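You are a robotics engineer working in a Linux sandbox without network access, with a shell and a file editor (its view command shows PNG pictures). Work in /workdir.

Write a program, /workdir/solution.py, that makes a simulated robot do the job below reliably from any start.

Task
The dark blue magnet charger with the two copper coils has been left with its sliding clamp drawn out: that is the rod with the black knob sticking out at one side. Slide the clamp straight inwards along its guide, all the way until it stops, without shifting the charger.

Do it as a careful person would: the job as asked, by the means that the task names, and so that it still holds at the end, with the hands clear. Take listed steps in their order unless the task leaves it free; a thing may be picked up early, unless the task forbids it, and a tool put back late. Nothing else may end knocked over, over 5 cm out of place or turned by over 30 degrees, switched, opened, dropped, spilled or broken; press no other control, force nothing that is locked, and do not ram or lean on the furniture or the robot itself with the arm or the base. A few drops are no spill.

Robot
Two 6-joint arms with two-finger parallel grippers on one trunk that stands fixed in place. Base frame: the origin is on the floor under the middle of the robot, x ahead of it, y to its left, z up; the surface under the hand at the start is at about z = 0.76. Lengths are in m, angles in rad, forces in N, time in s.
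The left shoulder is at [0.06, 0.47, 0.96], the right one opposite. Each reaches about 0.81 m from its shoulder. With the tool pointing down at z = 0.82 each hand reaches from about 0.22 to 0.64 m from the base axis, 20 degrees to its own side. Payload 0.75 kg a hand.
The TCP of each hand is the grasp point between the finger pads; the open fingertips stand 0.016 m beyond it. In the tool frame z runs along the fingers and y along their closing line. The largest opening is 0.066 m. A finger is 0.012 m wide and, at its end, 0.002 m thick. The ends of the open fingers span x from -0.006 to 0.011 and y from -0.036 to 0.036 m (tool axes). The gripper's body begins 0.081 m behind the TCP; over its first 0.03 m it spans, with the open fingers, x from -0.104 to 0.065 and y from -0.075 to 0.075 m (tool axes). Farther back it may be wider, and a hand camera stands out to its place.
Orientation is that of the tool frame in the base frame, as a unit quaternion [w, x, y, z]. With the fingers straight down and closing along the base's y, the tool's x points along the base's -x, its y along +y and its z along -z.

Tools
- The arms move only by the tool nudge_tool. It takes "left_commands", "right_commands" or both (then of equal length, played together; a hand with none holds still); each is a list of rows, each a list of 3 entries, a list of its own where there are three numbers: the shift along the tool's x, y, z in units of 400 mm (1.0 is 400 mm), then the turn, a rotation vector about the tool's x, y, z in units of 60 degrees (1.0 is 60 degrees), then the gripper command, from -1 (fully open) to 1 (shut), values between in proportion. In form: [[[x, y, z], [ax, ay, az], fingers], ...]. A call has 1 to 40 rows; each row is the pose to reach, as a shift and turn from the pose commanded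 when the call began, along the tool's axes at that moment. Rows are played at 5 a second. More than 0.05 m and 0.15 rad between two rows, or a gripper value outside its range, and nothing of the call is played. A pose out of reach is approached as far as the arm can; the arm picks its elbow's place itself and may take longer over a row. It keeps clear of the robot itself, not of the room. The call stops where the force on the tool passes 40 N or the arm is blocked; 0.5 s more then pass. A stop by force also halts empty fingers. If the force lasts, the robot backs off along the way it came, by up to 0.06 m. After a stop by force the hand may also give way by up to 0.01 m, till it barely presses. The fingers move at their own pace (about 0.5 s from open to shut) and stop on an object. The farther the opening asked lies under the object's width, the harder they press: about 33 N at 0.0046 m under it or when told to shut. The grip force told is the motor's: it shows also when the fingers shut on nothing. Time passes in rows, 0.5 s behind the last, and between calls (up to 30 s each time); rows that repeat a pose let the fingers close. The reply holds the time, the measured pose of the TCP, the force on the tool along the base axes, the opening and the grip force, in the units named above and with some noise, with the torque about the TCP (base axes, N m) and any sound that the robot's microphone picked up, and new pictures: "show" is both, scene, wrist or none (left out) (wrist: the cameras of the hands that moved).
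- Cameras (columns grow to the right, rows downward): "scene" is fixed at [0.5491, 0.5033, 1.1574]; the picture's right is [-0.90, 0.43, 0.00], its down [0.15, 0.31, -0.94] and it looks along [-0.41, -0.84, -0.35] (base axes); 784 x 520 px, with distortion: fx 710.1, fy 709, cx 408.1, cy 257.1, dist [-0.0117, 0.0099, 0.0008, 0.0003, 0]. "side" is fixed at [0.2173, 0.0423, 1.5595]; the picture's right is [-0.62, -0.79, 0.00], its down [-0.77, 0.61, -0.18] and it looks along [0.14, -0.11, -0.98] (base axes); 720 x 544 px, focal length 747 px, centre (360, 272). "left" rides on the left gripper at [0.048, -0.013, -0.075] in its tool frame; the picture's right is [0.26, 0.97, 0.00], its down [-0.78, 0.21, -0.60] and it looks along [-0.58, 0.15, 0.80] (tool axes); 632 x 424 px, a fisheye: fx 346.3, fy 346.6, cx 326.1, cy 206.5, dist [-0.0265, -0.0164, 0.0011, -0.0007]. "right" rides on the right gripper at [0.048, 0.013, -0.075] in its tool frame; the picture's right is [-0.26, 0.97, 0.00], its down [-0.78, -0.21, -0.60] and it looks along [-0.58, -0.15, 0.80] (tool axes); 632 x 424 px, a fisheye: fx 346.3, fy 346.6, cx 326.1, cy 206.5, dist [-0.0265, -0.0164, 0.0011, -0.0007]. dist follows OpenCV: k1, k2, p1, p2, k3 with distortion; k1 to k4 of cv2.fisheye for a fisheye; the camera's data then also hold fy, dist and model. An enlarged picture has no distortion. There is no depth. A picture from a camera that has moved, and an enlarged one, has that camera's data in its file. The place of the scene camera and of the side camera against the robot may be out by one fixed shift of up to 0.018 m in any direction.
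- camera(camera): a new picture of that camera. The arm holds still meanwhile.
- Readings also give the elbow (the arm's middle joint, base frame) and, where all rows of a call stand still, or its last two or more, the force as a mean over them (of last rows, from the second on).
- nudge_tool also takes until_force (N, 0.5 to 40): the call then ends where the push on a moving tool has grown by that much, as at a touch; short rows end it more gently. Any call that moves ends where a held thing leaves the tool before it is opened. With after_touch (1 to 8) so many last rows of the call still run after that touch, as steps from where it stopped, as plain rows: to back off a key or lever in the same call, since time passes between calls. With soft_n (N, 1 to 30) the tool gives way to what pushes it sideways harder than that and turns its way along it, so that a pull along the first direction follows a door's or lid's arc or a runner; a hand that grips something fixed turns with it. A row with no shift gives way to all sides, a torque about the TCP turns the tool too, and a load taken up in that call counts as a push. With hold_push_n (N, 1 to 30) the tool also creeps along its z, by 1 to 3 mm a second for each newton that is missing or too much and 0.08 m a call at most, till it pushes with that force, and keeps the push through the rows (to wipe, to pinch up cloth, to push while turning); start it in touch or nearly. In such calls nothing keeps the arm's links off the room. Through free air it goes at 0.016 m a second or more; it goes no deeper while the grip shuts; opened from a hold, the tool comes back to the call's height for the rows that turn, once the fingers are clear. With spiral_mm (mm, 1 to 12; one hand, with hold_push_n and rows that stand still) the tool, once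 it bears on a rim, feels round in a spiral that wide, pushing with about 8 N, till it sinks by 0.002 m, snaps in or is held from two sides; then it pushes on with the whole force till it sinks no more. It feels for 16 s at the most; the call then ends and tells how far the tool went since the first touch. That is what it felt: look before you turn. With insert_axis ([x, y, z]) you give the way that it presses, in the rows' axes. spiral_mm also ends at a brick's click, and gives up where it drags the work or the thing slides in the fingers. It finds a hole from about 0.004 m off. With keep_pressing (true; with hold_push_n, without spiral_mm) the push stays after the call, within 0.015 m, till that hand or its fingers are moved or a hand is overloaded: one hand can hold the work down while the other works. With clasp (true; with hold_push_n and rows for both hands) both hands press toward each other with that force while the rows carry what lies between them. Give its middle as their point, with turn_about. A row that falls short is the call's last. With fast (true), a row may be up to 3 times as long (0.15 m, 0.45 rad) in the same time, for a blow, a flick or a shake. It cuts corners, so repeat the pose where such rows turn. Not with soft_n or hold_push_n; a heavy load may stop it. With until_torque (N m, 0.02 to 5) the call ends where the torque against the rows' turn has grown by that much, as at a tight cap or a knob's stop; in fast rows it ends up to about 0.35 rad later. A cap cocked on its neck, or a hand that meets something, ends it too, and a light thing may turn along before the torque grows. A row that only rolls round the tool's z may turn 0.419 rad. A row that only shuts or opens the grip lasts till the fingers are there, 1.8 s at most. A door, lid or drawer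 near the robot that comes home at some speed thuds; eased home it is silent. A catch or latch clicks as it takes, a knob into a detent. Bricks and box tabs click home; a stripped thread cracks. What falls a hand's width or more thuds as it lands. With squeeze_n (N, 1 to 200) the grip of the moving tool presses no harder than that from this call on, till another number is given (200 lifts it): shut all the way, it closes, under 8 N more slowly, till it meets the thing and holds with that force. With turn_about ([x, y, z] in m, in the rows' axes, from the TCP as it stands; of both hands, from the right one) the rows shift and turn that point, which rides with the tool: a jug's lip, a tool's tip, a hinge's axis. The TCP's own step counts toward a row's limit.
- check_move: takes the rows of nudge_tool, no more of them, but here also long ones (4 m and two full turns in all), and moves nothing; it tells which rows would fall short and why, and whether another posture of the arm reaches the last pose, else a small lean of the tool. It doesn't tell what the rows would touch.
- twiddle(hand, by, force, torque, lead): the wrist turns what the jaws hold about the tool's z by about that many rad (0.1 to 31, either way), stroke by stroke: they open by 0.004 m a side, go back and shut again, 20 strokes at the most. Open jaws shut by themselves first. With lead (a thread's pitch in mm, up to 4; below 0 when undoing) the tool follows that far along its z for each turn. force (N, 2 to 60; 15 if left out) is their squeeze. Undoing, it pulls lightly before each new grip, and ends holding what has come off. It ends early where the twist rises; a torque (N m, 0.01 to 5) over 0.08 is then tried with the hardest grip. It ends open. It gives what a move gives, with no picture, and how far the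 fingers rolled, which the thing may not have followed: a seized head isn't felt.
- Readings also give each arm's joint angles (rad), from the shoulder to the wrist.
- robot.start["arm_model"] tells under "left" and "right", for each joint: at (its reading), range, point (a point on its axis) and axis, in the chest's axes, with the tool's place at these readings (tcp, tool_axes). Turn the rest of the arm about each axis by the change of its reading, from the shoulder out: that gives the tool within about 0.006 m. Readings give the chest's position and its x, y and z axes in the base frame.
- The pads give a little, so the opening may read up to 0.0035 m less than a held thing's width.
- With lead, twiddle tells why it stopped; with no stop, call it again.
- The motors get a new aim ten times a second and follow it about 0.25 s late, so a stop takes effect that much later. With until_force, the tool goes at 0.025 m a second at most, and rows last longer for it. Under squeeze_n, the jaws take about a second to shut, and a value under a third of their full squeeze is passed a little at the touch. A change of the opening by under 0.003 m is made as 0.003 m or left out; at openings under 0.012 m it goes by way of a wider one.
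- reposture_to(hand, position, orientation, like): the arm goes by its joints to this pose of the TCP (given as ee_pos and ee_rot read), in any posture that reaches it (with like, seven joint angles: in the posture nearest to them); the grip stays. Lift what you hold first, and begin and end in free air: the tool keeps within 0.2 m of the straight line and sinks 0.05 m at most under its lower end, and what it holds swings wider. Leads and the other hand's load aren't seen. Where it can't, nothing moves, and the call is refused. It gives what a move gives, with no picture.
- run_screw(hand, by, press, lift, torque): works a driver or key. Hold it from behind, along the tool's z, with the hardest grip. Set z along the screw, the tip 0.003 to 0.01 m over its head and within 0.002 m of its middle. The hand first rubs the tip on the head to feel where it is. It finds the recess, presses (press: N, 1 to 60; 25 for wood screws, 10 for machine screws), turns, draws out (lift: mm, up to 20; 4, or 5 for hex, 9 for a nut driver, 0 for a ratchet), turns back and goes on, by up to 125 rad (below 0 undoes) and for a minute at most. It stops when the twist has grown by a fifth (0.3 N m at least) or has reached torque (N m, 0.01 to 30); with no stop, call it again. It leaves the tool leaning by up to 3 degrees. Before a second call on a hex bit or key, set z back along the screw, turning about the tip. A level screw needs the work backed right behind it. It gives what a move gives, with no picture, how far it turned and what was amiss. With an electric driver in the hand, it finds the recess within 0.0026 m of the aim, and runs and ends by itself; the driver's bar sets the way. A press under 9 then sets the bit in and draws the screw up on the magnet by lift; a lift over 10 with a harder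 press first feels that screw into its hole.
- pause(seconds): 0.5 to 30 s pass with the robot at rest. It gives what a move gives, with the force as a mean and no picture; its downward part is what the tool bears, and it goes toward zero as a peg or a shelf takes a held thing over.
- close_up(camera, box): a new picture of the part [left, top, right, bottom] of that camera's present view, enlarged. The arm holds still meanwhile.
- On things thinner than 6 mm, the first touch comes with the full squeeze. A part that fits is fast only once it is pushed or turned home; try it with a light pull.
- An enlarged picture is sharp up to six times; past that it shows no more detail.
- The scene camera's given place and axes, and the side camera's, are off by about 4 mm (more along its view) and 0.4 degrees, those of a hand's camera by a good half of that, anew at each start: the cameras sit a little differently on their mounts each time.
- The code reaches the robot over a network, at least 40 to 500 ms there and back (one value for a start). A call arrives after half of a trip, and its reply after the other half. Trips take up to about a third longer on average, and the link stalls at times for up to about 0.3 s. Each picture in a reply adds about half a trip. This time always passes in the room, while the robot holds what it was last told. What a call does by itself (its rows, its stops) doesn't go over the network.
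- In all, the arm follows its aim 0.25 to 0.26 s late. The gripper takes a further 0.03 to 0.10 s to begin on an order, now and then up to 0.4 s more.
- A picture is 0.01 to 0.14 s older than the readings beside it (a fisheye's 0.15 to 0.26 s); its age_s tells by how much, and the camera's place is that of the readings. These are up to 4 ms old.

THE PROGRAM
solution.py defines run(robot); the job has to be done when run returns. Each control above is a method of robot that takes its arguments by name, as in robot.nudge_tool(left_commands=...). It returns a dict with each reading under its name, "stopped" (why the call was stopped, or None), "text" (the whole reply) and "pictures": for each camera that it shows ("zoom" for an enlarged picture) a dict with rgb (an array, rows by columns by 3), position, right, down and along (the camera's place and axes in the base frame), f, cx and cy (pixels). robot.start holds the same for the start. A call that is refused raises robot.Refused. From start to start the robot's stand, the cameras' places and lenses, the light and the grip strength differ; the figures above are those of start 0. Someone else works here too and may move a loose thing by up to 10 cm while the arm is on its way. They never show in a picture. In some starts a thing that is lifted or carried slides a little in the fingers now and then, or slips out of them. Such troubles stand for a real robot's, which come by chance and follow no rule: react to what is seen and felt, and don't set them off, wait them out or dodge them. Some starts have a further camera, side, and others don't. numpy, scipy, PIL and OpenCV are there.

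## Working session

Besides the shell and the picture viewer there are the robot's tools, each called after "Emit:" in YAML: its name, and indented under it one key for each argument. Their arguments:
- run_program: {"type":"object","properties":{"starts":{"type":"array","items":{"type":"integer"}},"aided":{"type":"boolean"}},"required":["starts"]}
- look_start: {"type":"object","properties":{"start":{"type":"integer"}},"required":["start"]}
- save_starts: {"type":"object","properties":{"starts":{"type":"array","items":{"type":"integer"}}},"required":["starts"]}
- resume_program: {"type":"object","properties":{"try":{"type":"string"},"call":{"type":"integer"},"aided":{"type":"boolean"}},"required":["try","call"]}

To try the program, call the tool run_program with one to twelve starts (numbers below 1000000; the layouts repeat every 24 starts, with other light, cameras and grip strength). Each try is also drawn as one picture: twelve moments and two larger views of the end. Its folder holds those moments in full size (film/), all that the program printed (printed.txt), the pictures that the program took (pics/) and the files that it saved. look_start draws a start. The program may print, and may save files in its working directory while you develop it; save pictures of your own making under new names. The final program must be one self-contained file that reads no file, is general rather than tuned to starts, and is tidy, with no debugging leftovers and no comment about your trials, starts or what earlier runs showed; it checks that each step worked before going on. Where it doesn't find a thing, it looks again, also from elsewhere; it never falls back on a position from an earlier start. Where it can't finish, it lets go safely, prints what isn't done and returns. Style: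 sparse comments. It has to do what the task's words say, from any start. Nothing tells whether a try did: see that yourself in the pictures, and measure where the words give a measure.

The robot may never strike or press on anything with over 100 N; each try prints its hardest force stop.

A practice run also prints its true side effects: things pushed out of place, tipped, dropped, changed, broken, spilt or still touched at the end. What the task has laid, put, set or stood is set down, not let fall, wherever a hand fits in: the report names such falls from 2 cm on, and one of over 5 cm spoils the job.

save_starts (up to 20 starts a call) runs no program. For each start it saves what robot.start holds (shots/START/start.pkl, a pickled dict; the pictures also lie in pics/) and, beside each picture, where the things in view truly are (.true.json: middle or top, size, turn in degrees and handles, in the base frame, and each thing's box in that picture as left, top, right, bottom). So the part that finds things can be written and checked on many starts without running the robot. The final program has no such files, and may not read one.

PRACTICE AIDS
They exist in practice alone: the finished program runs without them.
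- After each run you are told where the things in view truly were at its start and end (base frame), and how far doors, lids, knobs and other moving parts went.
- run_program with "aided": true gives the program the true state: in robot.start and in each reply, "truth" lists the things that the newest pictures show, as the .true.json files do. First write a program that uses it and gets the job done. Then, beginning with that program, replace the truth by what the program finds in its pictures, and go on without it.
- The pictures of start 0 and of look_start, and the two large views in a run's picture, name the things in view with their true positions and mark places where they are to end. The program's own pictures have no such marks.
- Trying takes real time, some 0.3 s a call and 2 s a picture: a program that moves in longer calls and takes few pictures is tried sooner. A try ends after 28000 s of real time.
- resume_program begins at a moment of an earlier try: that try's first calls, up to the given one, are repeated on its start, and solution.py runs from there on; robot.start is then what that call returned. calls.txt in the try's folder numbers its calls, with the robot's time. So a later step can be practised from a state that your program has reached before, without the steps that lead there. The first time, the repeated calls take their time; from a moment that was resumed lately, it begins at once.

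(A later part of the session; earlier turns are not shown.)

View /workdir/runs/014_start2412/film.png

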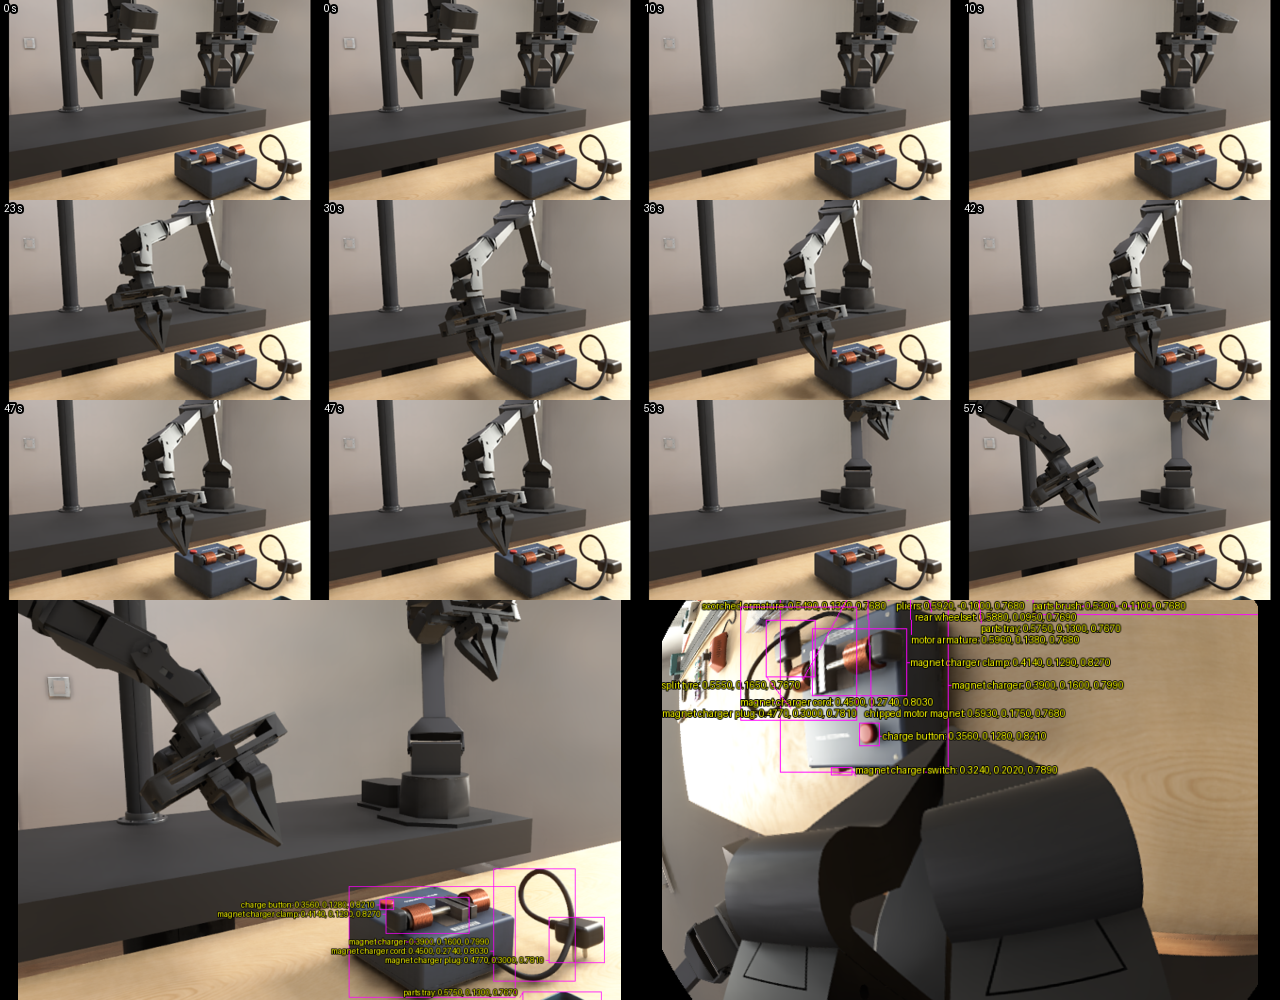

